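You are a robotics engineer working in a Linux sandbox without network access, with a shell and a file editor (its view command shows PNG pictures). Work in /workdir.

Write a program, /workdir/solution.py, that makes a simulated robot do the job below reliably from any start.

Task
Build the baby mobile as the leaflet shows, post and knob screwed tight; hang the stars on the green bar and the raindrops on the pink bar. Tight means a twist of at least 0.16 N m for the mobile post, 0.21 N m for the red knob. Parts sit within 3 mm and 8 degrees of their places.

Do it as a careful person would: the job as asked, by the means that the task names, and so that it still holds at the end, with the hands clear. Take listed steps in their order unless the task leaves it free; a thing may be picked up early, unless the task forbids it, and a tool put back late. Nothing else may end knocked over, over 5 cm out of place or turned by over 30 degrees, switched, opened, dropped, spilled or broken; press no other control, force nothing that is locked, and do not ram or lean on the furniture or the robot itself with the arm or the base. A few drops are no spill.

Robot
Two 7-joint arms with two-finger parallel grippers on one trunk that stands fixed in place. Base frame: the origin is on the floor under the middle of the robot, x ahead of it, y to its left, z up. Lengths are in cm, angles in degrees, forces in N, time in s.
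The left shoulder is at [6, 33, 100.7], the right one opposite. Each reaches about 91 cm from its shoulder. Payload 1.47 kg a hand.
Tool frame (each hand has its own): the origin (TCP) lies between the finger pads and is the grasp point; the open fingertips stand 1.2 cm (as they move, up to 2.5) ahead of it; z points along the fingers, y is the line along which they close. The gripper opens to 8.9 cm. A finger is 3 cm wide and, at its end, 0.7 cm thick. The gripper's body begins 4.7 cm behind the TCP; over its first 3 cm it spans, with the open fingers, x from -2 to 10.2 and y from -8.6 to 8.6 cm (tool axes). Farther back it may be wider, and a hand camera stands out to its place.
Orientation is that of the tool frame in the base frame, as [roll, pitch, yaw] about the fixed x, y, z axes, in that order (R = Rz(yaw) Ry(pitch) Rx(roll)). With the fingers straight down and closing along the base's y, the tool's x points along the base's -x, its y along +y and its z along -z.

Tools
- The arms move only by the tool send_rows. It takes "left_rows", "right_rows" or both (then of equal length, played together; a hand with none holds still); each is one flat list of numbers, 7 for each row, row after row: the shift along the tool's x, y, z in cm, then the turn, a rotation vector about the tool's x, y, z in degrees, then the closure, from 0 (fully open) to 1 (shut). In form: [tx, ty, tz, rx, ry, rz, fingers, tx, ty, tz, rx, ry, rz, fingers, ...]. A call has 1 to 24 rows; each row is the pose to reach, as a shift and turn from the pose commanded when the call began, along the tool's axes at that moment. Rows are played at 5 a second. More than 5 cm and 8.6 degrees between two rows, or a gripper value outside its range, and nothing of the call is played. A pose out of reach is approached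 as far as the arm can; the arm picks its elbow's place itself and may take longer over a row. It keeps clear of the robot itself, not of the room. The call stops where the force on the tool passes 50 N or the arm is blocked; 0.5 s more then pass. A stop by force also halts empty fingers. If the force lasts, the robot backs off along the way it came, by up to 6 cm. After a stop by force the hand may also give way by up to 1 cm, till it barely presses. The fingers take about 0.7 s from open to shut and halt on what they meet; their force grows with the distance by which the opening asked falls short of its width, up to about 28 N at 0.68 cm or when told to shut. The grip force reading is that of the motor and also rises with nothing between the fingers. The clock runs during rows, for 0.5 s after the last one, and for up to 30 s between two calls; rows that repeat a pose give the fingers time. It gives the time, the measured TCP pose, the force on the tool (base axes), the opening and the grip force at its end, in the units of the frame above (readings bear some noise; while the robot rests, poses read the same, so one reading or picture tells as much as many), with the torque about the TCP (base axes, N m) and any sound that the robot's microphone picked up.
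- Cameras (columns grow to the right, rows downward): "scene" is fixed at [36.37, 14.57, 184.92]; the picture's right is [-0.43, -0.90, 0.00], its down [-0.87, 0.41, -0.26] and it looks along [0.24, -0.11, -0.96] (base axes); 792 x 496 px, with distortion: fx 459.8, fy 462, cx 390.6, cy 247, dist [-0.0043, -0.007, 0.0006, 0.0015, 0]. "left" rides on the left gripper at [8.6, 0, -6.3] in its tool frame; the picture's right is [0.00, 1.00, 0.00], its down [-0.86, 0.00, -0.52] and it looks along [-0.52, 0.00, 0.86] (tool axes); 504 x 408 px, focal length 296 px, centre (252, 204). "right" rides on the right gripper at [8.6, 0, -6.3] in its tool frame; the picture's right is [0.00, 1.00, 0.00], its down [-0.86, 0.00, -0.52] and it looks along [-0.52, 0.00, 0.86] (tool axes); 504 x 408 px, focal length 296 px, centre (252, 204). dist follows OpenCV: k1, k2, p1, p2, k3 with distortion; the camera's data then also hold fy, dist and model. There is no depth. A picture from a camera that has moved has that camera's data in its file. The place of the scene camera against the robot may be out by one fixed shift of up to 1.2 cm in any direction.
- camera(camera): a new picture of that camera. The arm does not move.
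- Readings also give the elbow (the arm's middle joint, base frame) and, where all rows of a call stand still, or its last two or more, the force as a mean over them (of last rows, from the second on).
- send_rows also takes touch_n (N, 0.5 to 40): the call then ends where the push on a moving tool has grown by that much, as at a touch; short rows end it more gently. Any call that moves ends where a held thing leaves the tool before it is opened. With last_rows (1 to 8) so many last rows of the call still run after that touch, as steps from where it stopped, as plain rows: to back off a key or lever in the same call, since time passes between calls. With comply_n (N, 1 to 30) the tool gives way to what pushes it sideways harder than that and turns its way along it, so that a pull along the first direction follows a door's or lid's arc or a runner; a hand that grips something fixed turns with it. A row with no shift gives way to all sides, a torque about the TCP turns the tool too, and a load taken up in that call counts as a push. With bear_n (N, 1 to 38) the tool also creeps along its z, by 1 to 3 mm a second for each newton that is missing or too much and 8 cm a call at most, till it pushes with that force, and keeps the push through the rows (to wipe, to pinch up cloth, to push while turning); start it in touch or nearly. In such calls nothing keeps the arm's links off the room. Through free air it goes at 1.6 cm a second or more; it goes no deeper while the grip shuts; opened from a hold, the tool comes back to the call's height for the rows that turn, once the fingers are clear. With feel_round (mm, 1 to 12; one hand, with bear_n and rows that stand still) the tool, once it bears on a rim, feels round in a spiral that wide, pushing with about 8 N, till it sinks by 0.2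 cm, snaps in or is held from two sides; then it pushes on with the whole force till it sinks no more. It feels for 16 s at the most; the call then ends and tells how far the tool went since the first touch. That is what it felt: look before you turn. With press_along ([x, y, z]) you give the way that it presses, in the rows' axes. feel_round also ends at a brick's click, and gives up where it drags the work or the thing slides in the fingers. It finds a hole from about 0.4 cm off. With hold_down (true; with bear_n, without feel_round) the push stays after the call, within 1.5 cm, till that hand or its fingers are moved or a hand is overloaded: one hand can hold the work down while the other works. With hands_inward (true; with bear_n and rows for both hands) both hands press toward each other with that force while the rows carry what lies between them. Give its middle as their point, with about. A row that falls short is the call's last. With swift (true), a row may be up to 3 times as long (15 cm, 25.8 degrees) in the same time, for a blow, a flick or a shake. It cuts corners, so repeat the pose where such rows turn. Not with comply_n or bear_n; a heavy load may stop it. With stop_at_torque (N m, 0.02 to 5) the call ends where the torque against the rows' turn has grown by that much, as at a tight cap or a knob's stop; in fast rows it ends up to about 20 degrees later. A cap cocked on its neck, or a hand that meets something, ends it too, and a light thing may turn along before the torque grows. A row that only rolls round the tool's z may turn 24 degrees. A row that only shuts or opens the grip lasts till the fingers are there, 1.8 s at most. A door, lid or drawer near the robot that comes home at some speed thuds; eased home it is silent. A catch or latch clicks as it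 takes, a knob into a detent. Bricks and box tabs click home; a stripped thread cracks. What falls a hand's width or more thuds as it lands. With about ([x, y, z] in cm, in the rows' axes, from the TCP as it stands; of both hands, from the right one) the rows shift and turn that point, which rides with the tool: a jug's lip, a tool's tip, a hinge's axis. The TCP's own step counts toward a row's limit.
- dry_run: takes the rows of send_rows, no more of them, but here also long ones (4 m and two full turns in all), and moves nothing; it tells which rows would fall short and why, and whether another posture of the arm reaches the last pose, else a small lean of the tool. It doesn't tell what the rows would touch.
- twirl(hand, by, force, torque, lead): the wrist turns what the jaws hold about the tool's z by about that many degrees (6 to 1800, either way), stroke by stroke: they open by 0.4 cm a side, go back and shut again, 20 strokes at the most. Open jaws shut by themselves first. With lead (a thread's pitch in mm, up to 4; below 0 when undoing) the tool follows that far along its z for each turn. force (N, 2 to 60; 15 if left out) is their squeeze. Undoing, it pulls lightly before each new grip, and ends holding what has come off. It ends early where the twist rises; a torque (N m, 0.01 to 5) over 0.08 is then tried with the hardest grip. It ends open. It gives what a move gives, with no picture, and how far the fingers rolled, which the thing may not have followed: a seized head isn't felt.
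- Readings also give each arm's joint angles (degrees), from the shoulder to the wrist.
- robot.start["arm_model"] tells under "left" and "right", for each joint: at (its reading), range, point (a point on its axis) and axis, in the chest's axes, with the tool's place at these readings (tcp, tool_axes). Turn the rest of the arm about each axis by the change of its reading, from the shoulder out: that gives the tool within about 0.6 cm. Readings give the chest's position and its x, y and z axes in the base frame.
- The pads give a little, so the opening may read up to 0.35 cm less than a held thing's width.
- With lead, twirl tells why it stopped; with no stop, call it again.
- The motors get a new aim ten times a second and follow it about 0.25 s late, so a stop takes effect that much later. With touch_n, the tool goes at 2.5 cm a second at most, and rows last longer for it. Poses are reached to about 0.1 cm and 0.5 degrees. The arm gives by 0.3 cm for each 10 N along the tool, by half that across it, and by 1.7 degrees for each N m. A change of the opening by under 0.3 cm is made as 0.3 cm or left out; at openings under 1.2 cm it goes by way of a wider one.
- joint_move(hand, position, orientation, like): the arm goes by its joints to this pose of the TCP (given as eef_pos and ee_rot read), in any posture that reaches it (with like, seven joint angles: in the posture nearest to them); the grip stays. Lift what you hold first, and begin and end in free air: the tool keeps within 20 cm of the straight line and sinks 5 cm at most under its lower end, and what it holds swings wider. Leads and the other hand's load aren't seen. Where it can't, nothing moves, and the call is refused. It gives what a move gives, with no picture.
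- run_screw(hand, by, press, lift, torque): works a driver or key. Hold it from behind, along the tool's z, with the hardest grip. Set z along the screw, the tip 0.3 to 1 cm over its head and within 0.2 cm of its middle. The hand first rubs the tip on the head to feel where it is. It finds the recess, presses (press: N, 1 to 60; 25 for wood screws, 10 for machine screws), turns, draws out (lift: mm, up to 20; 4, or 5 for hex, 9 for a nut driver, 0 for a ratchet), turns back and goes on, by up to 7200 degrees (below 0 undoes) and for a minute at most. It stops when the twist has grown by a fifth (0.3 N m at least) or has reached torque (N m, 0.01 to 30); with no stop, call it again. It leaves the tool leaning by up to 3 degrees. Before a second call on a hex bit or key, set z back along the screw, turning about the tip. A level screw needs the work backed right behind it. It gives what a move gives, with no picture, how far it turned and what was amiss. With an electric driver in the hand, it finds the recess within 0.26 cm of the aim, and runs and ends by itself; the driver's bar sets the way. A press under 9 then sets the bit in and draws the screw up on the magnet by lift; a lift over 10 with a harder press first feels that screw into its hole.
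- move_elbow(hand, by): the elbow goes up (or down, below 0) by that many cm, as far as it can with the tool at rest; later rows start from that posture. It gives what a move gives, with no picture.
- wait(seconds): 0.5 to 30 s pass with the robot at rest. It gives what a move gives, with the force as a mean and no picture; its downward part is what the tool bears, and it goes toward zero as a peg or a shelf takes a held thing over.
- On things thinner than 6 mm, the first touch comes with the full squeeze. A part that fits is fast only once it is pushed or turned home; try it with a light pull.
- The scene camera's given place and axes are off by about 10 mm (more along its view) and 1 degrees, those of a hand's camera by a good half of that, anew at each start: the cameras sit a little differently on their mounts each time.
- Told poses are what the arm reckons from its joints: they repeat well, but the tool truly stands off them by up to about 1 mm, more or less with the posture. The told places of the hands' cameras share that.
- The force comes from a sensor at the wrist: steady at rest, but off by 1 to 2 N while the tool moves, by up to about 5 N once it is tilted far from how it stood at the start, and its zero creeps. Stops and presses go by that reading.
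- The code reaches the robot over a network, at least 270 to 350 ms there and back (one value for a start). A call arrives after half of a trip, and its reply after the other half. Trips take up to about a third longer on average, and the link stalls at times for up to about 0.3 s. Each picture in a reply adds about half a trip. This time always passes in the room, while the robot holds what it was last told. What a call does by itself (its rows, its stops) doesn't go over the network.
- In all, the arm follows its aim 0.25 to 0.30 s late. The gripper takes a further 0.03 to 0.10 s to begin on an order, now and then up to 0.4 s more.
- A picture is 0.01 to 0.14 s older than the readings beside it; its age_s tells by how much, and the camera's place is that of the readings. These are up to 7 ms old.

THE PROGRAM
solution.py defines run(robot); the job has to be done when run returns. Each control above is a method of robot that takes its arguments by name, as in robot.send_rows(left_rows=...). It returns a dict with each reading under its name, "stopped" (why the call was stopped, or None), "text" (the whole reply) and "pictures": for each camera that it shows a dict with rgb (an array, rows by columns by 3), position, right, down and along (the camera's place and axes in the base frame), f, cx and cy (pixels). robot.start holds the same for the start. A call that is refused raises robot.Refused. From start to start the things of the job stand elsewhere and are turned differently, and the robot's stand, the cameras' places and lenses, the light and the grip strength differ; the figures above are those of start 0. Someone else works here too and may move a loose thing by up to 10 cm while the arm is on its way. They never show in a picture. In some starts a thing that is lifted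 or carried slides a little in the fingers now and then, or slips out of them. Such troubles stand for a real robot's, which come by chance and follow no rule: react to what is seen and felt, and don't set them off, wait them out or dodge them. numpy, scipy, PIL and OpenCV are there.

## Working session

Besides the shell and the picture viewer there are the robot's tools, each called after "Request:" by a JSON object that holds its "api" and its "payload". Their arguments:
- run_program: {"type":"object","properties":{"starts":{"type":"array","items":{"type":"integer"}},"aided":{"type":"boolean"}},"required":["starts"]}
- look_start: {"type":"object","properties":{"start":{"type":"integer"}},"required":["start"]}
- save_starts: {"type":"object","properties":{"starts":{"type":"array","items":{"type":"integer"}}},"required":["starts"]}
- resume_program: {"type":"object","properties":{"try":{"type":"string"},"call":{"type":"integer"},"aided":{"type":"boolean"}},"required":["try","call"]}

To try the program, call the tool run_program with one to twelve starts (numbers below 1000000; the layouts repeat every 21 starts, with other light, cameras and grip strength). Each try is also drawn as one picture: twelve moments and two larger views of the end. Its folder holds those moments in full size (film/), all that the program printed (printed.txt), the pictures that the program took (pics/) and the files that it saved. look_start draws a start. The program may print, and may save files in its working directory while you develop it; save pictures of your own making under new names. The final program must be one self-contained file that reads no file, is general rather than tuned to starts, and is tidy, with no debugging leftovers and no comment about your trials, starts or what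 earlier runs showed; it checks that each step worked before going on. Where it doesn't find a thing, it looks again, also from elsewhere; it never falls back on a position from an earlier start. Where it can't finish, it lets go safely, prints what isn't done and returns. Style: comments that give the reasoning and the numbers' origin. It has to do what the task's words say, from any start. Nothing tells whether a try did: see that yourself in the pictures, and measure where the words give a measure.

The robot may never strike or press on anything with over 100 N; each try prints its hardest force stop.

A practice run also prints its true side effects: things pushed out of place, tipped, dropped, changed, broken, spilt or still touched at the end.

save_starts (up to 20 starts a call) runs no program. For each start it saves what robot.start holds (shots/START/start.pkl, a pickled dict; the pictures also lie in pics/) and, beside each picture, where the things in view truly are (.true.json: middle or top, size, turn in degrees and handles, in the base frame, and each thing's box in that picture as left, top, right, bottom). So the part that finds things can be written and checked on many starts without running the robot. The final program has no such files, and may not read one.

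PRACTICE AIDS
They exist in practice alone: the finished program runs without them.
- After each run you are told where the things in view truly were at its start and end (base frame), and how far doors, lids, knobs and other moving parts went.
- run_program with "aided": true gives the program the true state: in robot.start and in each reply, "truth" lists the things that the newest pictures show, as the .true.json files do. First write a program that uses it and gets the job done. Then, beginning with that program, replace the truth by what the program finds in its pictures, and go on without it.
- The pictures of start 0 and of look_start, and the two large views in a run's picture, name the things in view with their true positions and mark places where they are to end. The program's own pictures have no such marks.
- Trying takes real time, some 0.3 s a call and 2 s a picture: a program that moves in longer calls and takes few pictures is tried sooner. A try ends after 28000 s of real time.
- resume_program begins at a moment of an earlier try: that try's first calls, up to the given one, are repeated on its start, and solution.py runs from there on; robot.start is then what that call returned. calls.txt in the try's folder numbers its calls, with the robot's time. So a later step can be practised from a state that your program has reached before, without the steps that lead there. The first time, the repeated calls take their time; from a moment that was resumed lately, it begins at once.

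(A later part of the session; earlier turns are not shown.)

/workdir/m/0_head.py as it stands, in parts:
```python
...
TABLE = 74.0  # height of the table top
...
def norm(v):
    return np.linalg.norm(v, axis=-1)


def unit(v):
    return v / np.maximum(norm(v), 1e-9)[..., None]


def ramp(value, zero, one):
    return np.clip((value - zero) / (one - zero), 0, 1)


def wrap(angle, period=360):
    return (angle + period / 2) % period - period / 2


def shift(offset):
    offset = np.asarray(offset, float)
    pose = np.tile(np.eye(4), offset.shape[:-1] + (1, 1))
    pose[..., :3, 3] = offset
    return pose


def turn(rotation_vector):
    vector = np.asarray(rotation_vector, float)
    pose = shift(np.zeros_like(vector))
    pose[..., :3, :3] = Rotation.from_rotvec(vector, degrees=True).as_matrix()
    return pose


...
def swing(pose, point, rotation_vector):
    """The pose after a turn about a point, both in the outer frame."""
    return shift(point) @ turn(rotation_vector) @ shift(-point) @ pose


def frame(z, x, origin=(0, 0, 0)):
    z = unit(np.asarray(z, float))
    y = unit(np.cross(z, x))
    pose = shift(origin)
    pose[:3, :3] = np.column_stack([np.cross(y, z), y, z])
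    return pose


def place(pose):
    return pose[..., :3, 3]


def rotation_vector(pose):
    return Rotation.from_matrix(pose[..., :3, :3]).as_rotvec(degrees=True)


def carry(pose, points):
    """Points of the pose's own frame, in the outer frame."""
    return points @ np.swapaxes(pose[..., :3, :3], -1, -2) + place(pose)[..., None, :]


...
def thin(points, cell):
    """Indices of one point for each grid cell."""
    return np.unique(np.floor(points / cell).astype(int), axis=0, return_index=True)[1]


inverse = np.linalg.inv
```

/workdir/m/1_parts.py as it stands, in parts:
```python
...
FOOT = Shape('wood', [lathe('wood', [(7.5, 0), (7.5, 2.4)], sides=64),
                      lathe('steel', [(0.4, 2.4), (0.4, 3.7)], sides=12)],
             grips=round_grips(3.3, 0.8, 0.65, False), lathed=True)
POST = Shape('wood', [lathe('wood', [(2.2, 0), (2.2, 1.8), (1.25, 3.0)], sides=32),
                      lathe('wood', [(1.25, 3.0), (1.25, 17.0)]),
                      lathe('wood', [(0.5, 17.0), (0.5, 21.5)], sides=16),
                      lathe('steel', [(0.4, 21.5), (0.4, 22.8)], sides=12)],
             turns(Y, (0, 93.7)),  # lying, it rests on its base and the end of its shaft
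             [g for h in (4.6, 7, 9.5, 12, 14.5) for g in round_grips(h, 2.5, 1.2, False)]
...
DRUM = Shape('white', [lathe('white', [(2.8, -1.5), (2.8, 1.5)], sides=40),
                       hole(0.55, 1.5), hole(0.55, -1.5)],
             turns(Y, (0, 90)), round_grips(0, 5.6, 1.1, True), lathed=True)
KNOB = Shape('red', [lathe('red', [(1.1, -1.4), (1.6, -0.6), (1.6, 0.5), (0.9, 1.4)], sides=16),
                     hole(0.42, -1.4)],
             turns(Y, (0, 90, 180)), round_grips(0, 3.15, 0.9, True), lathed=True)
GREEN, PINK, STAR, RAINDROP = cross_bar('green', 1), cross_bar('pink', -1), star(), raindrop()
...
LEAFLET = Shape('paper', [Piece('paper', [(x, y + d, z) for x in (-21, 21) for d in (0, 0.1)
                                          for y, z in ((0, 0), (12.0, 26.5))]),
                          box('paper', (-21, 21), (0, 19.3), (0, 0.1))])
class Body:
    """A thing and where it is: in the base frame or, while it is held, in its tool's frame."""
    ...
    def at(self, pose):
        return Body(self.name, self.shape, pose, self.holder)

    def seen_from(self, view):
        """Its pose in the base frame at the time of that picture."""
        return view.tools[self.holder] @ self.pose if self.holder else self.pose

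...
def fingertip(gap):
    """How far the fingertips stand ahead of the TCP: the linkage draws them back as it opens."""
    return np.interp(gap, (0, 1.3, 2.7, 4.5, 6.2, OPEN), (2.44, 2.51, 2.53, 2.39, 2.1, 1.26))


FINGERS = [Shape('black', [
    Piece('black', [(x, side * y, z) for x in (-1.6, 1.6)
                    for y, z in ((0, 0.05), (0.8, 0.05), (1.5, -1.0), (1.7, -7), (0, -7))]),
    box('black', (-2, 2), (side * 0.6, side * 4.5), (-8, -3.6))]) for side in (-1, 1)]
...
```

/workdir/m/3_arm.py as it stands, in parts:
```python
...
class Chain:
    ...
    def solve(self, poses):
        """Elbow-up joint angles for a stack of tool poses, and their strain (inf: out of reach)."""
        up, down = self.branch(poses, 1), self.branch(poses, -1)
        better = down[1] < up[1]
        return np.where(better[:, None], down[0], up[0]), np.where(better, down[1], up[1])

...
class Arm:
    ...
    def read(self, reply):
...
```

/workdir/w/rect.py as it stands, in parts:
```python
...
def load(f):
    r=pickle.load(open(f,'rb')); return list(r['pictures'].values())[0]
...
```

Request:
{"api": "run_program", "payload": {"starts": [0], "aided": true}}

```text
start 0: the program ran to its end; ended at 77 s after 71 calls; force stops 0; side effects: none; picture: runs/015_start0/film.png
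truly, at the start (base frame, cm): mobile foot middle [58.6, 2.3, 75.9], turned 176.0 degrees; mobile drum middle [71.7, 17.8, 75.5], turned -98.0 degrees; green cross bar middle [54.0, 29.3, 74.8], turned -88.0 degrees; pink cross bar middle [60.5, 26.8, 74.8], turned 86.0 degrees; wooden star middle [58.9, -13.0, 74.8], turned -85.0 degrees; wooden star middle [76.2, -25.4, 74.8], turned -123.0 degrees; wooden raindrop middle [59.2, -24.9, 74.8], turned -118.0 degrees; wooden raindrop middle [79.2, -13.8, 74.8], turned -83.0 degrees; mobile post middle [69.1, 28.0, 76.1], turned 175.0 degrees; red knob middle [73.4, 2.8, 75.4], turned 120.0 degrees
truly, at the end (base frame, cm): mobile foot middle [58.6, 2.3, 75.9], turned 176.0 degrees; mobile drum middle [71.7, 17.8, 75.5], turned -98.0 degrees; green cross bar middle [54.0, 29.3, 74.8], turned -88.0 degrees; pink cross bar middle [60.5, 26.8, 74.8], turned 86.0 degrees; wooden star middle [58.9, -13.0, 74.8], turned -85.0 degrees; wooden star middle [76.2, -25.4, 74.8], turned -123.0 degrees; wooden raindrop middle [59.2, -24.9, 74.8], turned -118.0 degrees; wooden raindrop middle [79.2, -13.8, 74.8], turned -83.0 degrees; mobile post middle [69.1, 28.0, 76.1], turned 175.0 degrees; red knob middle [73.4, 2.8, 75.4], turned 120.0 degrees
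42 -18.46  96.17] [ 8.673 -0.022 -6.385]
still [59.81 -9.91 89.77] [ 58.42 -18.46  96.17] [ 8.673 -0.022 -6.385]
still [59.81 -9.91 89.77] [ 58.42 -18.46  96.17] [ 8.673 -0.022 -6.385]
still [59.81 -9.91 89.77] [ 58.42 -18.46  96.17] [ 8.673 -0.022 -6.385]
step [59.82 -9.93 90.3 ] [59.83 -9.92 90.29] [ 58.41 -18.46  96.67] [ 8.668  0.009 -6.365] [179.7, -0.1, -99.6] [ 0.083  0.509 -0.857]
step [59.83 -9.94 89.77] [59.82 -9.94 89.79] [ 58.42 -18.48  96.17] [ 8.665 -0.01  -6.365] [179.7, -0.1, -99.6] [ 0.083  0.509 -0.857]
step [59.79 -9.92 90.3 ] [59.8  -9.92 90.29] [ 58.43 -18.46  96.68] [ 8.66  -0.04  -6.375] [179.7, -0.1, -99.6] [ 0.083  0.509 -0.857]
step [59.81 -9.94 89.78] [59.81 -9.93 89.79] [ 58.4  -18.47  96.17] [ 8.667 -0.001 -6.365] [179.7, -0.1, -99.6] [ 0.083  0.509 -0.857]
step [59.8  -9.93 90.24] [59.81 -9.93 90.24] [ 58.4  -18.46  96.65] [ 8.657  0.001 -6.395] [179.7, -0.1, -99.6] [ 0.083  0.509 -0.857]
step [59.88 -9.94 89.75] [59.87 -9.94 89.8 ] [ 58.42 -18.44  96.17] [ 8.634  0.045 -6.355] [179.7, -0.1, -99.6] [ 0.083  0.509 -0.857]
step [59.78 -9.95 90.24] [59.82 -9.94 90.26] [ 58.41 -18.46  96.66] [ 8.647  0.003 -6.385] [179.7, -0.1, -99.6] [ 0.083  0.509 -0.857]
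step [59.83 -9.93 89.83] [59.81 -9.93 89.81] [ 58.42 -18.47  96.2 ] [ 8.663 -0.02  -6.375] [179.7, -0.1, -99.6] [ 0.083  0.509 -0.857]
step [59.81 -9.94 90.24] [59.82 -9.94 90.25] [ 58.4  -18.49  96.65] [ 8.678  0.008 -6.385] [179.7, -0.1, -99.6] [ 0.083  0.509 -0.857]
step [59.84 -9.94 89.74] [59.84 -9.94 89.76] [ 58.43 -18.47  96.16] [ 8.657  0.001 -6.385] [179.7, -0.1, -99.6] [ 0.083  0.509 -0.857]
big [53.87 -8.9  89.8 ] [53.91 -8.91 89.79] [ 52.47 -17.45  96.16] [ 8.672  0.029 -6.355] [179.7, -0.1, -99.6] [ 0.083  0.509 -0.857]
big [59.84 -9.93 89.72] [59.81 -9.93 89.74] [ 58.43 -18.46  96.13] [ 8.652 -0.028 -6.375] [179.6, -0.1, -99.6] [ 0.083  0.509 -0.857]
big [53.83 -8.98 89.77] [53.88 -8.96 89.79] [ 52.45 -17.5   96.15] [ 8.67   0.019 -6.345] [179.8, -0.1, -99.6] [ 0.083  0.509 -0.857]
big [59.87 -9.9  89.77] [59.82 -9.89 89.74] [ 58.41 -18.45  96.16] [ 8.686 -0.004 -6.405] [179.6, -0.1, -99.6] [ 0.083  0.509 -0.857]
[ -8.   31.3  38.7  93.3 -21.1  63.2 -64. ]
[ -0.8  28.9  29.5  93.5 -15.5  62.1 -67.2] [59.78 -9.92 89.82] 71.7 chest axes: [[1.0, 0.0, 0.0], [0.0, 1.0, 0.0], [0.0, 0.0, 1.0]]
[-28.8 -36.5   3.5 137.7   2.4  78.7  -4.6]
[-28.8 -36.3   3.5 137.5   2.3  78.8  -4.6] [ 33.04 -45.02 103.65] 77.2 chest axes: [[1.0, 0.0, 0.0], [0.0, 1.0, 0.0], [0.0, 0.0, 1.0]]
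```

```bash
cd /workdir; head -6 runs/015_start0/printed.txt; tail -12 runs/015_start0/calls.txt | cut -c1-200
```

```text
[  2.   28.3  25.9  93.4 -13.6  61.9 131.5] [ 59.88 -10.    89.79]
[ 17.3  26.    7.1  93.8  -3.4  60.7 125. ] [59.82 -9.92 89.79] 8.6 chest axes: [[1.0, 0.0, 0.0], [0.0, 1.0, 0.0], [0.0, 0.0, 1.0]]
rest [59.81 -9.91 89.77] [ 58.42 -18.46  96.17] [ 8.673 -0.022 -6.385]
rest [59.81 -9.91 89.77] [ 58.42 -18.46  96.17] [ 8.673 -0.022 -6.385]
rest [59.81 -9.91 89.77] [ 58.42 -18.46  96.17] [ 8.673 -0.022 -6.385]
still [59.81 -9.91 89.77] [ 58.42 -18.46  96.17] [ 8.673 -0.022 -6.385]
60 59.9 s camera
61 61.4 s wait
62 62.6 s send_rows
63 63.0 s camera
64 64.4 s wait
65 65.7 s send_rows
66 66.0 s camera
67 67.5 s wait
68 70.4 s send_rows
69 71.7 s move_elbow
70 76.0 s send_rows
71 77.2 s move_elbow
```

```bash
cd /workdir/m && cat > 2_vision.py <<'E'


# ---------------------------------------------------------------- pictures

# Hue (middle, half-width) and the saturation at which a colour starts and is sure, once the table
# has been balanced to grey. Pink is washed out to pale lilac where the light glances off it.
HUES = {'wood': (34, 13, 0.22, 0.38), 'yellow': (54, 9, 0.30, 0.50), 'green': (120, 30, 0.15, 0.35),
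        'blue': (205, 20, 0.22, 0.42), 'pink': (325, 26, 0.08, 0.25), 'red': (2, 11, 0.35, 0.58)}


def tint(colour, rgb):
    """How much each pixel looks like that colour, from 0 to 1; the table is (1, 1, 1)."""
    hue, saturation, value = np.moveaxis(cv2.cvtColor(rgb, cv2.COLOR_RGB2HSV), -1, 0)
    if colour in HUES:
        middle, width, faint, sure = HUES[colour]
        return (ramp(np.abs(wrap(hue - middle)), width + 5, width - 3)
                * ramp(saturation, faint, sure) * ramp(value, 0.1, 0.25))
    if colour == 'grey':
        return ramp(saturation, 0.2, 0.1) * ramp(value, 0.3, 0.5) * ramp(value, 1.45, 1.25)
    return ramp(saturation, 0.3, 0.2) * ramp(value, 1.05, 1.35)  # white or paper


class View:
    """One picture, with its camera and the poses of the tools at that time."""

    def __init__(self, picture, camera, tools=None, fingers=(), arm=None):
        self.matrix = np.array([[picture['f'], 0, picture['cx'] - 0.5],
                                [0, picture.get('fy', picture['f']), picture['cy'] - 0.5], [0, 0, 1]])
        self.rgb = picture['rgb'].astype(np.float32)
        if 'dist' in picture:
            self.rgb = cv2.undistort(self.rgb, self.matrix, np.asarray(picture['dist']))
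        self.told, self.tools, self.fingers, self.arm = camera, tools, list(fingers), arm
        self.size = np.array(self.rgb.shape[1::-1])

    def balance(self, cast):
        """Takes out the camera's colour cast and the exposure, by the table as a grey card."""
        self.rgb /= np.float32(cast / cast.mean())
        self.rgb /= max(np.median(self.rgb[::4, ::4].mean(-1)), 60.0)

    @property
    def camera(self):
        return self.told @ self.arm.mount if self.arm else self.told

    def pixels(self, local):
        """Pixels of points in the camera's frame; those behind it land outside the picture."""
        scaled = local / np.maximum(local[..., 2:], 1e-3)
        return np.where(local[..., 2:] > 1, (scaled @ self.matrix.T)[..., :2], -1e4)

    def project(self, points):
        return self.pixels(carry(inverse(self.camera), points))

    def rays(self, pixels):
        """Rays in the camera's frame, each of depth 1."""
        return np.c_[pixels, np.ones(len(pixels))] @ inverse(self.matrix).T

    def on_plane(self, pixels, height):
        rays, eye = self.rays(pixels) @ self.camera[:3, :3].T, place(self.camera)
        return eye + rays * ((height - eye[2]) / np.minimum(rays[:, 2], -1e-3))[:, None]

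    def inside(self, pixels, border=3):
        return ((pixels > border) & (pixels < self.size - 1 - border)).all(-1)

    def cast(self, pixels, bodies):
        """Depth and colour of the first piece along each pixel's ray."""
        rays = self.rays(pixels)
        depth, colour = np.full(len(rays), np.inf), np.full(len(rays), '', 'U8')
        for body in bodies:
            to_body = inverse(body.seen_from(self)) @ self.camera
            eye, ways = place(to_body), rays @ to_body[:3, :3].T
            lines = unit(ways)

            def passing(centre, radius):
                return (centre - eye) @ (centre - eye) - (lines @ (centre - eye)) ** 2 < radius ** 2

            if not passing(body.shape.centre, body.shape.radius).any():
                continue
            for piece in body.shape.pieces:
                near = np.flatnonzero(passing(piece.centre, piece.radius))
                slope = ways[near] @ piece.planes[:, :3].T + 1e-12
                reach = -(piece.planes[:, :3] @ eye + piece.planes[:, 3]) / slope
                enter = np.where(slope < 0, reach, 0).max(1)
                hit = (enter < np.where(slope > 0, reach, np.inf).min(1)) & (enter < depth[near])
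                depth[near[hit]], colour[near[hit]] = enter[hit], piece.colour
        return depth, colour


class Outline:
    """Points of a body's outline that a view should show, each with the colours on its two sides."""

    def __init__(self, view, body, others):
        self.view, self.body = view, body
        edges = body.shape.edges
        eye = np.r_[place(inverse(body.seen_from(view)) @ view.camera), 1]
        rim = (edges[:, 9:13] @ eye > 0) != (edges[:, 13:17] @ eye > 0)
        self.edges, self.inner = edges[rim], body.shape.edge_colours[rim]
        local, pixels, normals = self.projected()
        keep = np.flatnonzero(view.inside(pixels, 5))
        keep = keep[thin(np.c_[pixels[keep], np.round(normals[keep]) * 2.5], 2.5)]
        depth, outer = view.cast(pixels[keep] + 1.5 * normals[keep], [body, *others, *view.fingers])
        shown = (depth > local[keep, 2] - 0.3) & (outer != self.inner[keep])
        self.edges, self.inner, self.outer = self.edges[keep[shown]], self.inner[keep[shown]], outer[shown]

    def projected(self):
        """The points in the camera's frame, their pixels, and their outward normals in the picture."""
        pose = inverse(self.view.camera) @ self.body.seen_from(self.view)
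        local = carry(pose, self.edges[:, :3])
        across = np.cross(local, self.edges[:, 3:6] @ pose[:3, :3].T)
        across *= np.sign(np.sum(across * (local - carry(pose, self.edges[:, 6:9])), 1))[:, None]
        return local, self.view.pixels(local), unit(across[:, :2])

    def search(self, reach):
        """Looks for each point's edge within reach (cm) along its normal.

        Returns the points, normals, offsets in pixels, and how convincing each edge is (0 to 1).
        """
        local, pixels, normals = self.projected()
        focal = self.view.matrix[0, 0]
        step = np.maximum(reach * focal / np.maximum(local[:, 2], 1) / 12, 0.5)
        along = np.arange(-16, 17) * step[:, None]
        spots = (pixels[:, None] + along[..., None] * normals[:, None]).astype(np.float32)
        rgb = cv2.remap(self.view.rgb, spots[..., 0], spots[..., 1], cv2.INTER_LINEAR,
                        borderMode=cv2.BORDER_REPLICATE)
        change = norm(rgb[:, 5:-3] - rgb[:, 3:-5])
        # The right edge has the part's colour on its inner side only; a hole, on its outer side.
        fits = np.full(change.shape, 0.7)
        for colour in set(self.inner) | set(self.outer):
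            if colour in HUES or colour in ('white', 'paper'):
                score = tint(colour, rgb)
                drop = score[:, :-8] - score[:, 8:]
                fits[self.inner == colour] = drop[self.inner == colour]
                mouth = (self.inner == 'hole') & (self.outer == colour)
                fits[mouth] = 0.5 - 0.5 * drop[mouth]
        merit = np.sqrt(change) * (np.maximum(fits, 0) + 0.15)
        best = (merit * (1 - 0.5 * np.linspace(-1, 1, 25) ** 2)).argmax(1)
        rows = np.arange(len(best))
        window = np.clip(best[:, None] + np.arange(-2, 3), 0, 24)
        weights = change[rows[:, None], window] ** 4 + 1e-12
        offset = ((weights * window).sum(1) / weights.sum(1) - 12) * step
        return local, normals, offset, ramp(merit[rows, best], 0.05, 0.25)


Fit = namedtuple('Fit', 'body good bad')  # outline points that do and do not lie on an edge


def fit(bodies, views, slack, others=(), reaches=(1.2, 0.6, 0.3, 0.15), arm=None):
    """Moves the bodies' outlines onto the edges in the views, by robust least squares.

    slack: how far each pose may well be off: three shifts and three turns about the body's middle,
    along the axes of the frame that its pose is given in. With arm, that arm's camera mount is
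    fitted too. Returns a Fit for each body and leaves the given ones as they are.
    """
    first, bodies = bodies, [body.at(body.pose) for body in bodies]
    slack = np.r_[np.resize(slack, 6 * len(bodies)), (0.6, 0.6, 0.6, 0.7, 0.7, 0.7)]
    if not arm:
        slack[-6:] = 1e-6
    for stage, reach in enumerate(reaches):
        outlines = [(k, Outline(view, body, [b for b in (*bodies, *others) if b is not body]))
                    for k, body in enumerate(bodies) for view in views]
        outlines = [(k, outline) for k, outline in outlines if len(outline.edges)]
        for _ in range(3):
            pairs = [(b.middle - a.middle, b.pose @ inverse(a.pose)) for a, b in zip(first, bodies)]
            mount = arm.mount if arm else np.eye(4)
            moved = np.concatenate([np.r_[offset, rotation_vector(turned)]
                                    for offset, turned in pairs + [(place(mount), mount)]])
            matrix, vector = np.diag(slack ** -2.0), -moved / slack ** 2
            good, bad = np.zeros((2, len(bodies)))
            for k, outline in outlines:
                view, body = outline.view, bodies[k]
                local, normals, offset, merit = outline.search(reach)
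                scale = view.matrix[0, 0] / np.maximum(local[:, 2], 1)
                pull = np.c_[normals, -np.sum(normals * local[:, :2], 1) / local[:, 2]] * scale[:, None]
                to_camera = inverse(view.camera) @ body.seen_from(view) @ inverse(body.pose)
                lever = local - carry(to_camera, body.middle[None])
                rows = np.zeros((len(local), len(slack)))
                rows[:, 6 * k:6 * k + 3] = pull @ to_camera[:3, :3]
                rows[:, 6 * k + 3:6 * k + 6] = np.radians(np.cross(lever, pull) @ to_camera[:3, :3])
                rows[:, -6:] = -np.c_[pull, np.radians(np.cross(local, pull))]
                # Neighbouring points share their errors, so each counts as if it were 2 px off.
                spread = 0.7 + 0.35 * reach * scale
                weight = merit / (1 + (offset / spread) ** 2) ** 2 / (1.3 + spread) ** 2
                matrix += rows.T @ (rows * weight[:, None])
                vector += rows.T @ (offset * weight)
                agree = merit * ramp(np.abs(offset) - 0.04 * scale, 2.0, 1.0)
                good[k] += agree.sum()
                bad[k] += (1 - agree).sum()
            steps = np.linalg.solve(matrix, vector).reshape(-1, 6)
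            for body, step in zip(bodies, steps):
                body.pose = shift(step[:3]) @ swing(body.pose, body.middle, step[3:])
            if arm:
                arm.mount = arm.mount @ shift(steps[-1, :3]) @ turn(steps[-1, 3:])
    return [Fit(*values) for values in zip(bodies, good, bad)]


def support(result):
    return result.good / (result.good + result.bad + 5)
E
cd /workdir; cat > w/dev.py <<'E'
import pickle,glob,time,sys,os
exec(''.join(open(f'/workdir/m/{f}').read() for f in ('0_head.py','1_parts.py','2_vision.py','3_arm.py')))
np.set_printoptions(precision=2,suppress=True,linewidth=170)
exec(open('/workdir/w/dbg.py').read())
class FA:
    def __init__(s): s.mount=np.eye(4)
NOM=shift([8.63,0,-6.37]); NOM[:3,:3]=frame([-0.5175,0,0.8557],[0,1,0])[:3,:3]
def told(p): return frame(p['along'],p['right'],p['position'])
def mkview(p,arm=None,tool=None,gap=8.88,cast=np.ones(3),mode='cam'):
    C=told(p)
    if arm is None: v=View(p,C)
    else:
        T=C@inverse(NOM)
        if mode=='tool': T[:3,3]=place(tool); C=T@NOM
        v=View(p,C,{arm:T},[Body('f',s,shift((0,d*gap/2,fingertip(gap))),arm) for s,d in zip(FINGERS,(-1,1))],arm)
    v.balance(cast); return v
E
cat > w/dbg.py <<'E'
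def truth_bodies(T):
    out=[]
    for t in T:
        n=t['name']; c=np.array(t['centre'],float); yaw=t['yaw']
        if 'foot' in n: b=Body('foot',FOOT,shift([c[0],c[1],t['foot_top_z'][0]]))
        elif 'post' in n: b=Body('post',POST,shift(c)@turn(Z*yaw)@turn(Y*(93.7 if t['tilt']==94 else t['tilt']))@shift(-11.4*Z))
        elif 'drum' in n: b=Body('drum',DRUM,shift(c))
        elif 'knob' in n: b=Body('knob',KNOB,shift(c))
        elif 'green' in n: b=Body('green',GREEN,shift(c)@turn(Z*yaw))
        elif 'pink' in n: b=Body('pink',PINK,shift(c)@turn(Z*yaw))
        elif 'star' in n: b=Body('star',STAR,shift(c)@turn(Z*(yaw+90))@shift(X*2.4))
        elif 'rain' in n: b=Body('drop',RAINDROP,shift(c)@turn(Z*(yaw+90))@shift(X*2.97))
        elif 'leaf' in n: b=Body('leaflet',LEAFLET,shift([c[0],c[1],TABLE])@turn(Z*yaw)@shift(-Y*9.65))
        out.append(b)
    return out
def draw(view,bodies,others=(),s=2,search=True,crop=False):
    im=cv2.resize(np.clip(view.rgb*128,0,255).astype(np.uint8)[:,:,::-1],None,fx=s,fy=s,interpolation=cv2.INTER_CUBIC).copy()
    allp=[]
    for b in bodies:
        o=Outline(view,b,[x for x in (*bodies,*others) if x is not b])
        if not len(o.edges): continue
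        l,px,n=o.projected(); l,n,off,m=o.search(0.15); sc=view.matrix[0,0]/l[:,2]; allp.append(px)
        ag=m*ramp(np.abs(off)-0.04*sc,2,1)
        for p,a in zip(px,ag): cv2.circle(im,tuple(int(round(v*8)) for v in (p+.5)*s-.5),8,(255,255,0) if a>.5 else (255,0,255),-1,shift=3)
    if crop and allp:
        P=np.vstack(allp)*s; a=np.maximum(P.min(0)-25,0).astype(int); b=(P.max(0)+25).astype(int); im=im[a[1]:b[1],a[0]:b[0]]
    return im
def sheet(ims,cols,name):
    h=max(i.shape[0] for i in ims); w=max(i.shape[1] for i in ims)
    ims=[cv2.copyMakeBorder(i,0,h-i.shape[0],0,w-i.shape[1],0) for i in ims]
    while len(ims)%cols: ims.append(np.zeros_like(ims[0]))
    cv2.imwrite(name,np.vstack([np.hstack(ims[i:i+cols]) for i in range(0,len(ims),cols)]),[1,90])
E
cat > /tmp/t.py <<'E'
exec(open('/workdir/w/dev.py').read())
PL=(1,1,1e-3,1e-3,1e-3,5)
for st in sys.argv[1:]:
  d=f'runs/014_start{st}/'
  TB=[b for b in truth_bodies(pickle.load(open(d+'scene.pkl','rb'))['truth']) if b.name!='leaflet']
  for side in('left','right'):
    D=[pickle.load(open(d+f'{side}{k}.pkl','rb')) for k in range(8)]
    cast=np.median(np.vstack([x['pic']['rgb'][100:250,150:350].reshape(-1,3) for x in D]),0)
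    for mode in('cam','tool'):
        a=FA(); V=[mkview(x['pic'],a,x['tool'],x['gap'],cast,mode) for x in D]
        t=time.time(); F=fit(TB,V,PL,arm=a)
        print(st,side,mode,cast,'mount',place(a.mount),rotation_vector(a.mount),round(time.time()-t,1),'sup',round(sum(f.good for f in F)/sum(f.good+f.bad for f in F),3))
        if mode=='cam':
          for f,b in zip(F,TB): print('   ',b.name,f.body.middle-b.middle,rotation_vector(f.body.pose@inverse(b.pose))[2].round(1),int(f.good),int(f.bad))
    sheet([draw(v,[f.body for f in F],s=1) for v in V],4,f'w/{side}.jpg')
E
python3 /tmp/t.py 3
```

```text
3 left cam [130. 130. 111.] mount [-0.3   0.37 -0.96] [0.46 0.21 0.19] 0.6 sup 0.881
    foot [ 0.17 -0.05 -0.  ] -0.4 958 132
    drum [ 0.28  0.37 -0.  ] 0.3 102 54
    green [-0.15  0.34  0.  ] -0.3 1000 72
    pink [0.12 0.38 0.  ] 0.6 413 14
    star [ 0.28 -0.49  0.  ] -0.4 129 123
    star [ 0.3  -0.45  0.  ] 0.2 26 20
    drop [ 0.25 -0.43  0.  ] -0.8 17 0
    drop [ 0.49 -0.28  0.  ] 0.6 194 18
    post [ 0.31 -0.01  0.  ] 0.1 338 12
    knob [0.22 0.18 0.  ] 0.7 310 18
3 left tool [130. 130. 111.] mount [-0.27  0.38 -0.97] [0.47 0.21 0.1 ] 0.6 sup 0.888
3 right cam [180. 156. 108.] mount [-0.35  0.8   0.45] [ 0.39 -0.46  0.28] 0.7 sup 0.635
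    foot [-0.04  0.03 -0.  ] -0.2 741 761
    drum [0.1  0.25 0.  ] 0.0 28 28
    green [-0.23  0.42  0.  ] -1.3 39 33
    pink [-0.18  0.17  0.  ] 1.6 26 33
    star [-0.06 -0.07  0.  ] 0.7 550 364
    star [ 0.16 -0.16 -0.  ] 0.1 383 124
    drop [-0.03 -0.18 -0.  ] -1.0 163 39
    drop [0.12 0.02 0.  ] -0.1 438 113
    post [0.22 0.09 0.  ] -0.0 297 125
    knob [0.14 0.15 0.  ] 0.3 169 12
3 right tool [180. 156. 108.] mount [-0.3   0.8   0.43] [ 0.37 -0.57  0.4 ] 0.8 sup 0.625
```

View /workdir/w/left.jpg

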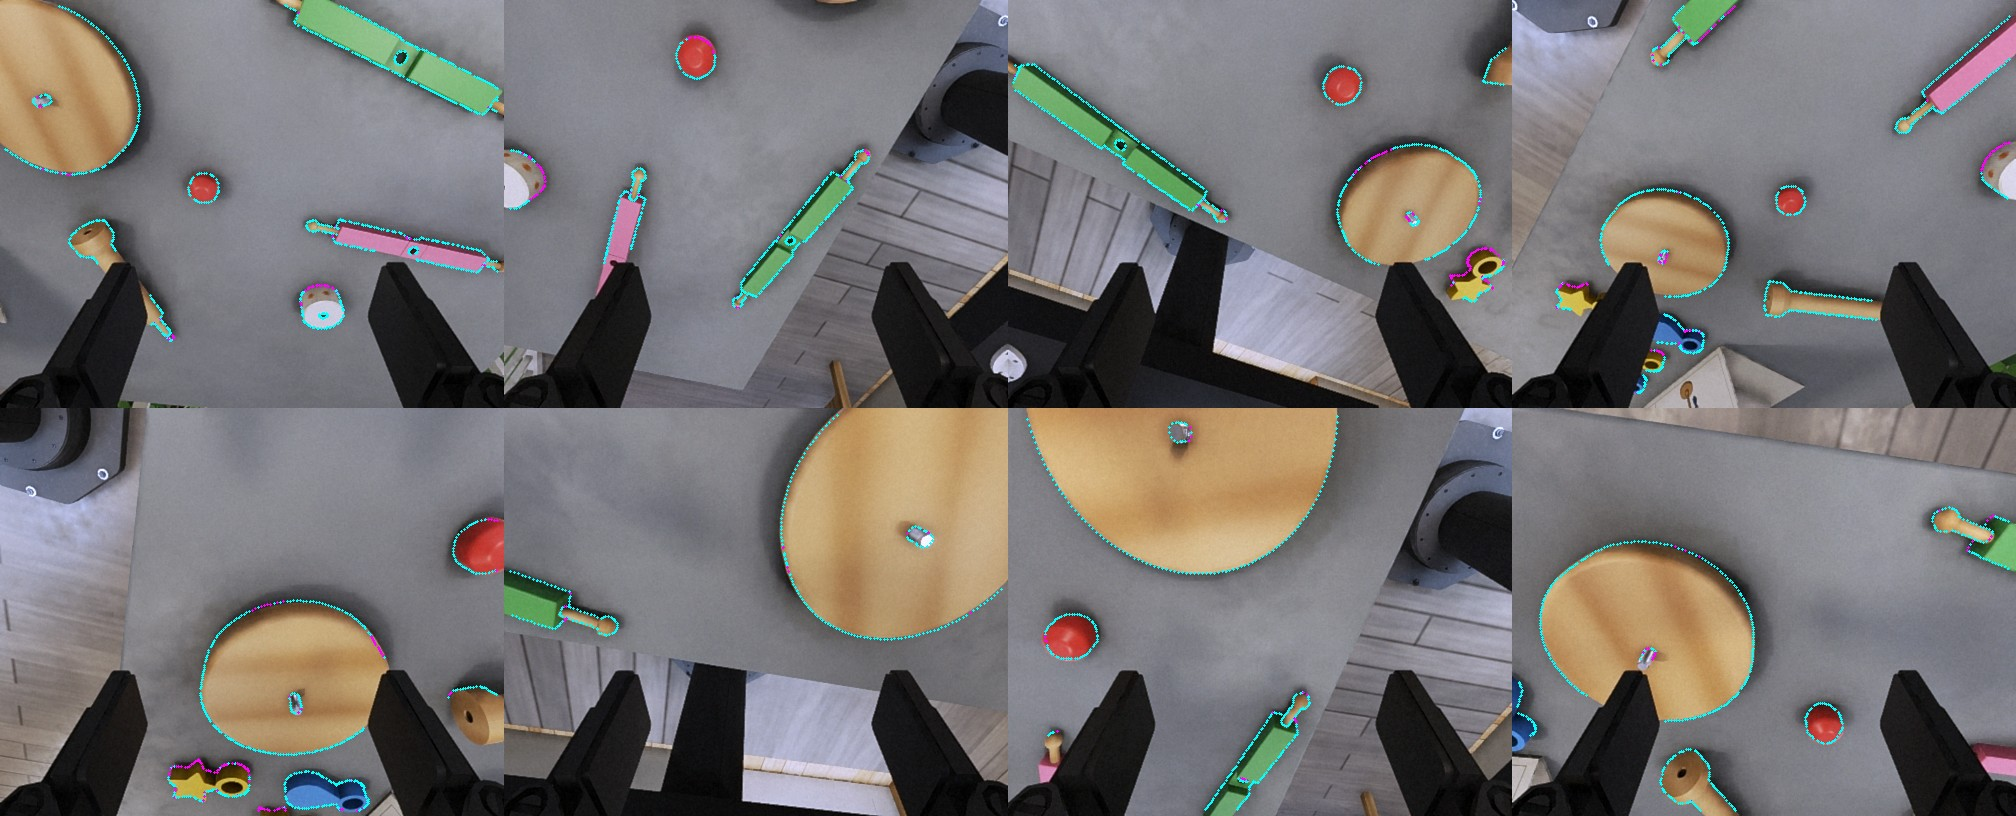

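```bash
cd /workdir; cat >> w/dev.py <<'E'
def getcast(D):
    px=np.vstack([x['pic']['rgb'][::4,::4].reshape(-1,3) for x in D]).astype(float)
    px=px[(px.max(1)<230)&(px.min(1)>60)]; ch=px/px.mean(1,keepdims=True); c=np.ones(3)
    for r in (0.25,0.12,0.06,0.04): c=np.median(ch[norm(ch-c)<r],0)
    return c
def survey(st,side,mode='cam'):
    d=f'/workdir/runs/014_start{st}/'
    TB=[b for b in truth_bodies(pickle.load(open(d+'scene.pkl','rb'))['truth'])]
    D=[pickle.load(open(d+f'{side}{k}.pkl','rb')) for k in range(8)]
    cast=getcast(D); a=FA()
    return TB,a,[mkview(x['pic'],a,x['tool'],x['gap'],cast,mode) for x in D],cast
E
cat > /tmp/t.py <<'E'
exec(open('/workdir/w/dev.py').read())
from scipy.optimize import least_squares
PL=(1,1,1e-3,1e-3,1e-3,5)
for st in sys.argv[1:]:
  for side in('left','right'):
    TB,a,V,cast=survey(st,side); TB=[b for b in TB if b.name in('foot','green','pink','drop','star')]
    F=fit(TB,V,PL,arm=a,reaches=(1.5,1,.6,.3,.15,.15)); B=[f.body for f in F]
    obs=[]
    for v in V:
        for k,b in enumerate(B):
            o=Outline(v,b,[x for x in B if x is not b])
            if len(o.edges)<3: continue
            l,px,n=o.projected(); l,n,off,m=o.search(0.15); g=m>0.8
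            obs.append((v,k,o.edges[g,:3],n[g],(px+n*off[:,None])[g]))
    def res(x,free):
        x=x*free
        M=a.mount@shift(x[:3])@turn(x[3:6]); r=[]
        for v,k,P,n,m in obs:
            T=shift([x[11+3*k],x[12+3*k],x[9]])@B[k].pose@turn(Z*x[13+3*k])
            l=carry(inverse(v.told@M)@T,P); u=l[:,:2]/l[:,2:]; u=u*(1+x[10]*(u**2).sum(1,keepdims=True))
            px=u*(v.matrix[0,0]+x[6])+v.matrix[:2,2]
            r.append(np.sum((px-m)*n,1)+x[7]+x[8]*296/l[:,2])
        return np.concatenate(r)
    for name,fr in (('none',[]),('f',[6]),('bias',[7]),('bias+cm',[7,8]),('f,b,k',[6,7,10]),('all',[6,7,8,10])):
        free=np.ones(11+3*len(B)); free[6:11]=0; free[fr]=1
        s=least_squares(lambda x:np.r_[res(x,free),1e-2*x],np.zeros(len(free)),loss='cauchy',f_scale=0.6); x=s.x*free
        w=np.array([f.good for f in F])>100
        E=np.array([B[k].middle[:2]+x[11+3*k:13+3*k]-TB[k].middle[:2] for k in range(len(B))])[w]
        print(st,side,name.ljust(8),'mad',np.median(np.abs(s.fun)).round(3),'mount',place(a.mount)+x[:3],'f,bpx,bcm,z,k',x[6:11].round(3).tolist(),'err mean',E.mean(0),'sd',E.std(0))
E
python3 /tmp/t.py 3 0 41
```

```text
3 left none     mad 0.499 mount [-0.23  0.32 -0.86] f,bpx,bcm,z,k [-0.0, -0.0, 0.0, -0.0, -0.0] err mean [0.15 0.01] sd [0.16 0.27]
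3 left f        mad 0.499 mount [-0.25  0.32 -0.83] f,bpx,bcm,z,k [-0.362, -0.0, 0.0, 0.0, 0.0] err mean [0.15 0.01] sd [0.16 0.27]
3 left bias     mad 0.417 mount [-0.22  0.36 -0.74] f,bpx,bcm,z,k [0.0, -0.388, 0.0, -0.0, 0.0] err mean [0.12 0.07] sd [0.13 0.18]
3 left bias+cm  mad 0.414 mount [-0.22  0.36 -0.73] f,bpx,bcm,z,k [-0.0, -0.134, -0.028, 0.0, 0.0] err mean [0.12 0.07] sd [0.12 0.17]
3 left f,b,k    mad 0.42 mount [-0.22  0.35 -0.69] f,bpx,bcm,z,k [-0.092, -0.38, 0.0, -0.0, -0.004] err mean [0.12 0.06] sd [0.13 0.19]
3 left all      mad 0.413 mount [-0.21  0.35 -0.65] f,bpx,bcm,z,k [-0.314, -0.12, -0.028, -0.0, -0.003] err mean [0.12 0.07] sd [0.12 0.18]
3 right none     mad 0.553 mount [-0.35  0.8   0.48] f,bpx,bcm,z,k [0.0, -0.0, -0.0, 0.0, 0.0] err mean [ 0.05 -0.08] sd [0.09 0.09]
3 right f        mad 0.536 mount [-0.34  0.75  0.66] f,bpx,bcm,z,k [-2.773, 0.0, 0.0, -0.0, 0.0] err mean [ 0.06 -0.11] sd [0.1  0.12]
3 right bias     mad 0.558 mount [-0.35  0.8   0.49] f,bpx,bcm,z,k [-0.0, -0.167, -0.0, 0.0, 0.0] err mean [ 0.05 -0.08] sd [0.09 0.09]
3 right bias+cm  mad 0.545 mount [-0.35  0.8   0.46] f,bpx,bcm,z,k [0.0, -0.607, 0.049, 0.0, 0.0] err mean [ 0.05 -0.09] sd [0.09 0.1 ]
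3 right f,b,k    mad 0.522 mount [-0.35  0.8   0.51] f,bpx,bcm,z,k [-1.684, -0.125, 0.0, -0.0, 0.01] err mean [ 0.05 -0.09] sd [0.1  0.09]
3 right all      mad 0.514 mount [-0.35  0.8   0.46] f,bpx,bcm,z,k [-1.191, -0.508, 0.04, 0.0, 0.011] err mean [ 0.05 -0.09] sd [0.1  0.09]
0 left none     mad 0.509 mount [ 0.7   0.26 -0.82] f,bpx,bcm,z,k [-0.0, 0.0, 0.0, -0.0, 0.0] err mean [-0.02 -0.13] sd [0.1  0.21]
0 left f        mad 0.467 mount [ 0.7   0.21 -0.47] f,bpx,bcm,z,k [-3.852, -0.0, -0.0, -0.0, -0.0] err mean [-0.   -0.19] sd [0.15 0.28]
0 left bias     mad 0.503 mount [ 0.71  0.26 -0.78] f,bpx,bcm,z,k [0.0, -0.244, -0.0, 0.0, -0.0] err mean [-0.03 -0.09] sd [0.08 0.17]
0 left bias+cm  mad 0.492 mount [ 0.7   0.27 -0.79] f,bpx,bcm,z,k [0.0, -0.73, 0.052, 0.0, 0.0] err mean [-0.03 -0.08] sd [0.08 0.18]
0 left f,b,k    mad 0.467 mount [ 0.7   0.23 -0.49] f,bpx,bcm,z,k [-3.815, -0.212, 0.0, 0.0, 0.006] err mean [-0.02 -0.13] sd [0.11 0.21]
0 left all      mad 0.468 mount [ 0.7   0.23 -0.48] f,bpx,bcm,z,k [-3.966, -0.123, -0.009, -0.0, 0.006] err mean [-0.02 -0.14] sd [0.11 0.21]
0 right none     mad 0.62 mount [ 0.34  0.66 -0.59] f,bpx,bcm,z,k [-0.0, 0.0, 0.0, -0.0, 0.0] err mean [ 0.06 -0.04] sd [0.1  0.12]
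0 right f        mad 0.609 mount [ 0.33  0.65 -0.26] f,bpx,bcm,z,k [-3.672, -0.0, -0.0, -0.0, -0.0] err mean [ 0.05 -0.04] sd [0.14 0.13]
0 right bias     mad 0.634 mount [ 0.34  0.65 -0.56] f,bpx,bcm,z,k [-0.0, -0.145, -0.0, 0.0, -0.0] err mean [ 0.06 -0.05] sd [0.1 0.1]
0 right bias+cm  mad 0.618 mount [ 0.34  0.67 -0.59] f,bpx,bcm,z,k [-0.0, -1.106, 0.101, -0.0, -0.0] err mean [ 0.06 -0.04] sd [0.1  0.12]
0 right f,b,k    mad 0.595 mount [ 0.32  0.66 -0.31] f,bpx,bcm,z,k [-3.614, -0.13, 0.0, -0.0, 0.007] err mean [ 0.05 -0.05] sd [0.12 0.11]
0 right all      mad 0.588 mount [ 0.32  0.68 -0.38] f,bpx,bcm,z,k [-2.995, -0.742, 0.063, -0.0, 0.007] err mean [ 0.06 -0.05] sd [0.11 0.12]
41 left none     mad 0.465 mount [ 0.09 -0.06  0.64] f,bpx,bcm,z,k [0.0, -0.0, -0.0, 0.0, 0.0] err mean [ 0.19 -0.06] sd [0.13 0.19]
41 left f        mad 0.458 mount [ 0.1  -0.05  1.07] f,bpx,bcm,z,k [-4.477, -0.0, 0.0, 0.0, -0.0] err mean [ 0.18 -0.08] sd [0.1  0.22]
41 left bias     mad 0.436 mount [ 0.1  -0.04  0.7 ] f,bpx,bcm,z,k [-0.0, -0.309, -0.0, -0.0, 0.0] err mean [ 0.17 -0.05] sd [0.09 0.15]
41 left bias+cm  mad 0.436 mount [ 0.1  -0.04  0.7 ] f,bpx,bcm,z,k [0.0, -0.395, 0.009, 0.0, 0.0] err mean [ 0.17 -0.05] sd [0.09 0.15]
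41 left f,b,k    mad 0.418 mount [ 0.1  -0.03  1.04] f,bpx,bcm,z,k [-3.812, -0.305, 0.0, 0.0, 0.002] err mean [ 0.16 -0.06] sd [0.07 0.16]
41 left all      mad 0.415 mount [ 0.1  -0.03  1.04] f,bpx,bcm,z,k [-3.807, -0.16, -0.014, 0.0, 0.002] err mean [ 0.16 -0.06] sd [0.07 0.17]
41 right none     mad 0.571 mount [-0.33  0.29 -0.83] f,bpx,bcm,z,k [-0.0, -0.0, -0.0, -0.0, -0.0] err mean [0.09 0.15] sd [0.12 0.23]
41 right f        mad 0.577 mount [-0.33  0.3  -0.71] f,bpx,bcm,z,k [-1.27, -0.0, 0.0, -0.0, 0.0] err mean [0.09 0.15] sd [0.13 0.23]
41 right bias     mad 0.583 mount [-0.32  0.29 -0.78] f,bpx,bcm,z,k [0.0, -0.174, -0.0, -0.0, -0.0] err mean [0.09 0.13] sd [0.12 0.2 ]
41 right bias+cm  mad 0.583 mount [-0.32  0.3  -0.79] f,bpx,bcm,z,k [-0.0, -0.446, 0.03, 0.0, 0.0] err mean [0.09 0.13] sd [0.12 0.21]
41 right f,b,k    mad 0.573 mount [-0.33  0.31 -0.74] f,bpx,bcm,z,k [-1.076, -0.176, 0.0, 0.0, 0.005] err mean [0.09 0.12] sd [0.12 0.2 ]
41 right all      mad 0.571 mount [-0.33  0.31 -0.78] f,bpx,bcm,z,k [-0.779, -0.371, 0.021, 0.0, 0.005] err mean [0.09 0.13] sd [0.12 0.2 ]
```

```bash
cd /workdir; cat > /tmp/t.py <<'E'
exec(open('/workdir/w/dev.py').read())
from scipy.optimize import least_squares
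PL=(1,1,1e-3,1e-3,1e-3,5)
for st in sys.argv[1:]:
  for side in('left','right'):
    TB,a,V,cast=survey(st,side); TB=[b for b in TB if b.name in('foot','green','pink','drop','star')]
    F=fit(TB,V,PL,arm=a,reaches=(1.5,1,.6,.3,.15,.15)); B=[f.body for f in F]
    obs=[]
    for j,v in enumerate(V):
        for k,b in enumerate(B):
            o=Outline(v,b,[x for x in B if x is not b])
            if len(o.edges)<3: continue
            l,px,n=o.projected(); l,n,off,m=o.search(0.15); g=m>0.8
            obs.append((j,k,o.edges[g,:3],n[g],(px+n*off[:,None])[g]))
    nb=3*len(B)
    def res(x,split=False):
        M=a.mount@shift(x[:3])@turn(x[3:6]); r=[]
        for j,k,P,n,m in obs:
            v=V[j]; e=x[8+nb+6*j:14+nb+6*j]; tool=v.tools[a]
            T=shift([x[8+3*k],x[9+3*k],0])@B[k].pose@turn(Z*x[10+3*k])
            l=carry(inverse(shift(e[:3])@swing(v.told,place(tool),e[3:])@M)@T,P); u=l[:,:2]/l[:,2:]
            px=u*v.matrix[0,0]+v.matrix[:2,2]
            r.append(np.sum((px-m)*n,1)+x[6])
        return r if split else np.concatenate(r)
    w=np.r_[np.full(8+nb,1e-2),np.tile([10,10,10,5,5,5],8)]
    s=least_squares(lambda x:np.r_[res(x),w*x],np.zeros(len(w)),loss='soft_l1',f_scale=0.6); x=s.x
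    ww=np.array([f.good for f in F])>100
    E=np.array([B[k].middle[:2]+x[8+3*k:10+3*k]-TB[k].middle[:2] for k in range(len(B))])[ww]
    print(st,side,'mad',np.median(np.abs(s.fun)).round(3),'mount',place(a.mount)+x[:3],'bias',x[6].round(2),'err mean',E.mean(0),'sd',E.std(0))
    print(x[8+nb:].reshape(8,6))
    R=res(x,True)
    for n in ('foot','green','pink','drop','star'):
        r=[q for q,o in zip(R,obs) if B[o[1]].name==n]
        if r: r=np.concatenate(r); print('  ',n,len(r),'med',np.median(r).round(2),'mad',np.median(np.abs(r-np.median(r))).round(2),end=';')
    print()
E
python3 /tmp/t.py 3 41
```

```text
3 left mad 0.32 mount [-0.07  0.21 -0.91] bias -0.31 err mean [ 0.23 -0.36] sd [0.16 0.53]
[[ 0.01  0.06  0.03 -0.19 -0.14  0.  ]
 [ 0.1   0.09  0.05 -0.73 -0.09  0.16]
 [-0.02  0.27 -0.06 -0.8  -0.66  0.38]
 [ 0.2   0.07  0.01 -0.02 -0.04 -0.08]
 [-0.05 -0.1  -0.01 -0.03 -0.07 -0.04]
 [ 0.01 -0.1  -0.01 -0.67  0.07 -0.16]
 [-0.08 -0.06 -0.03 -0.55 -0.55  0.05]
 [-0.03 -0.09  0.02 -0.14 -0.12 -0.06]]
   foot 1087 med 0.14 mad 0.36;   green 1049 med 0.0 mad 0.25;   pink 423 med 0.02 mad 0.22;   drop 225 med -0.4 mad 0.36;   star 172 med 0.14 mad 0.47;
3 right mad 0.428 mount [-0.44  0.63  0.35] bias -0.13 err mean [ 0.16 -0.09] sd [0.16 0.18]
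[[ 0.03 -0.1   0.09  0.16  0.02 -0.12]
 [ 0.13 -0.26 -0.03  0.89 -0.05  0.35]
 [-0.01 -0.03  0.    0.3  -0.14  0.1 ]
 [-0.03  0.06  0.01 -0.   -0.13 -0.25]
 [-0.03  0.03  0.    0.59 -0.06 -0.01]
 [ 0.   -0.05 -0.01  0.7   0.05 -0.03]
 [-0.03  0.13 -0.01  0.06  0.02 -0.08]
 [ 0.01  0.2  -0.01  0.   -0.01  0.24]]
   foot 1503 med 0.05 mad 0.27;   green 77 med -0.16 mad 0.46;   pink 64 med -0.15 mad 0.2;   drop 732 med -0.2 mad 0.32;   star 1176 med 0.15 mad 1.09;
41 left mad 0.324 mount [ 0.21 -0.08  0.51] bias -0.28 err mean [ 0.3  -0.36] sd [0.08 0.4 ]
[[ 0.04  0.17 -0.02 -0.5  -0.23 -0.  ]
 [ 0.19  0.04  0.06 -0.54 -0.02  0.18]
 [-0.01  0.06  0.06 -0.4  -0.52  0.19]
 [-0.    0.03  0.01 -0.14 -0.46  0.03]
 [-0.01 -0.06 -0.01 -0.04 -0.01 -0.11]
 [-0.01 -0.1   0.03 -0.57 -0.15 -0.03]
 [-0.02 -0.07 -0.08 -0.39 -0.31 -0.01]
 [-0.05 -0.02 -0.12 -0.32 -0.34 -0.29]]
   foot 1117 med 0.11 mad 0.36;   green 970 med -0.05 mad 0.3;   pink 605 med 0.0 mad 0.25;   drop 307 med -0.14 mad 0.24;   star 211 med 0.03 mad 0.54;
41 right mad 0.493 mount [-0.29  0.18 -1.05] bias -0.08 err mean [0.17 0.27] sd [0.36 0.47]
[[-0.05 -0.24  0.01  0.39 -0.44  0.01]
 [ 0.03 -0.1   0.04  0.27 -0.34 -0.02]
 [ 0.01  0.06  0.03  0.06 -0.31  0.02]
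 [ 0.11 -0.16  0.05  0.46 -0.04 -0.03]
 [ 0.    0.02 -0.07  0.53 -0.06 -0.13]
 [ 0.02 -0.    0.05  0.68  0.14 -0.09]
 [-0.07  0.28 -0.07 -0.07 -0.26  0.08]
 [-0.03  0.11 -0.18  0.16 -0.53  0.27]]
   foot 1281 med 0.07 mad 0.36;   green 350 med 0.04 mad 0.28;   pink 112 med -0.23 mad 0.25;   drop 1190 med -0.13 mad 0.42;   star 1305 med 0.04 mad 1.07;
```

```bash
cd /workdir; cat > /tmp/t.py <<'E'
exec(open('/workdir/w/dev.py').read())
ims=[]
for st,side,k,(x,y) in ((3,'left',4,(10,330)),(3,'left',0,(300,0)),(41,'right',4,(0,250)),(0,'left',5,(330,250))):
    p=pickle.load(open(f'runs/014_start{st}/{side}{k}.pkl','rb'))['pic']['rgb'][:,:,::-1]
    y=min(y,408-150)
    c=p[y:y+150,x:x+170]
    ims.append(cv2.resize(c,None,fx=5,fy=5,interpolation=cv2.INTER_NEAREST))
sheet(ims,2,'w/a.jpg')
E
python3 /tmp/t.py
```

```text
(no output)
```

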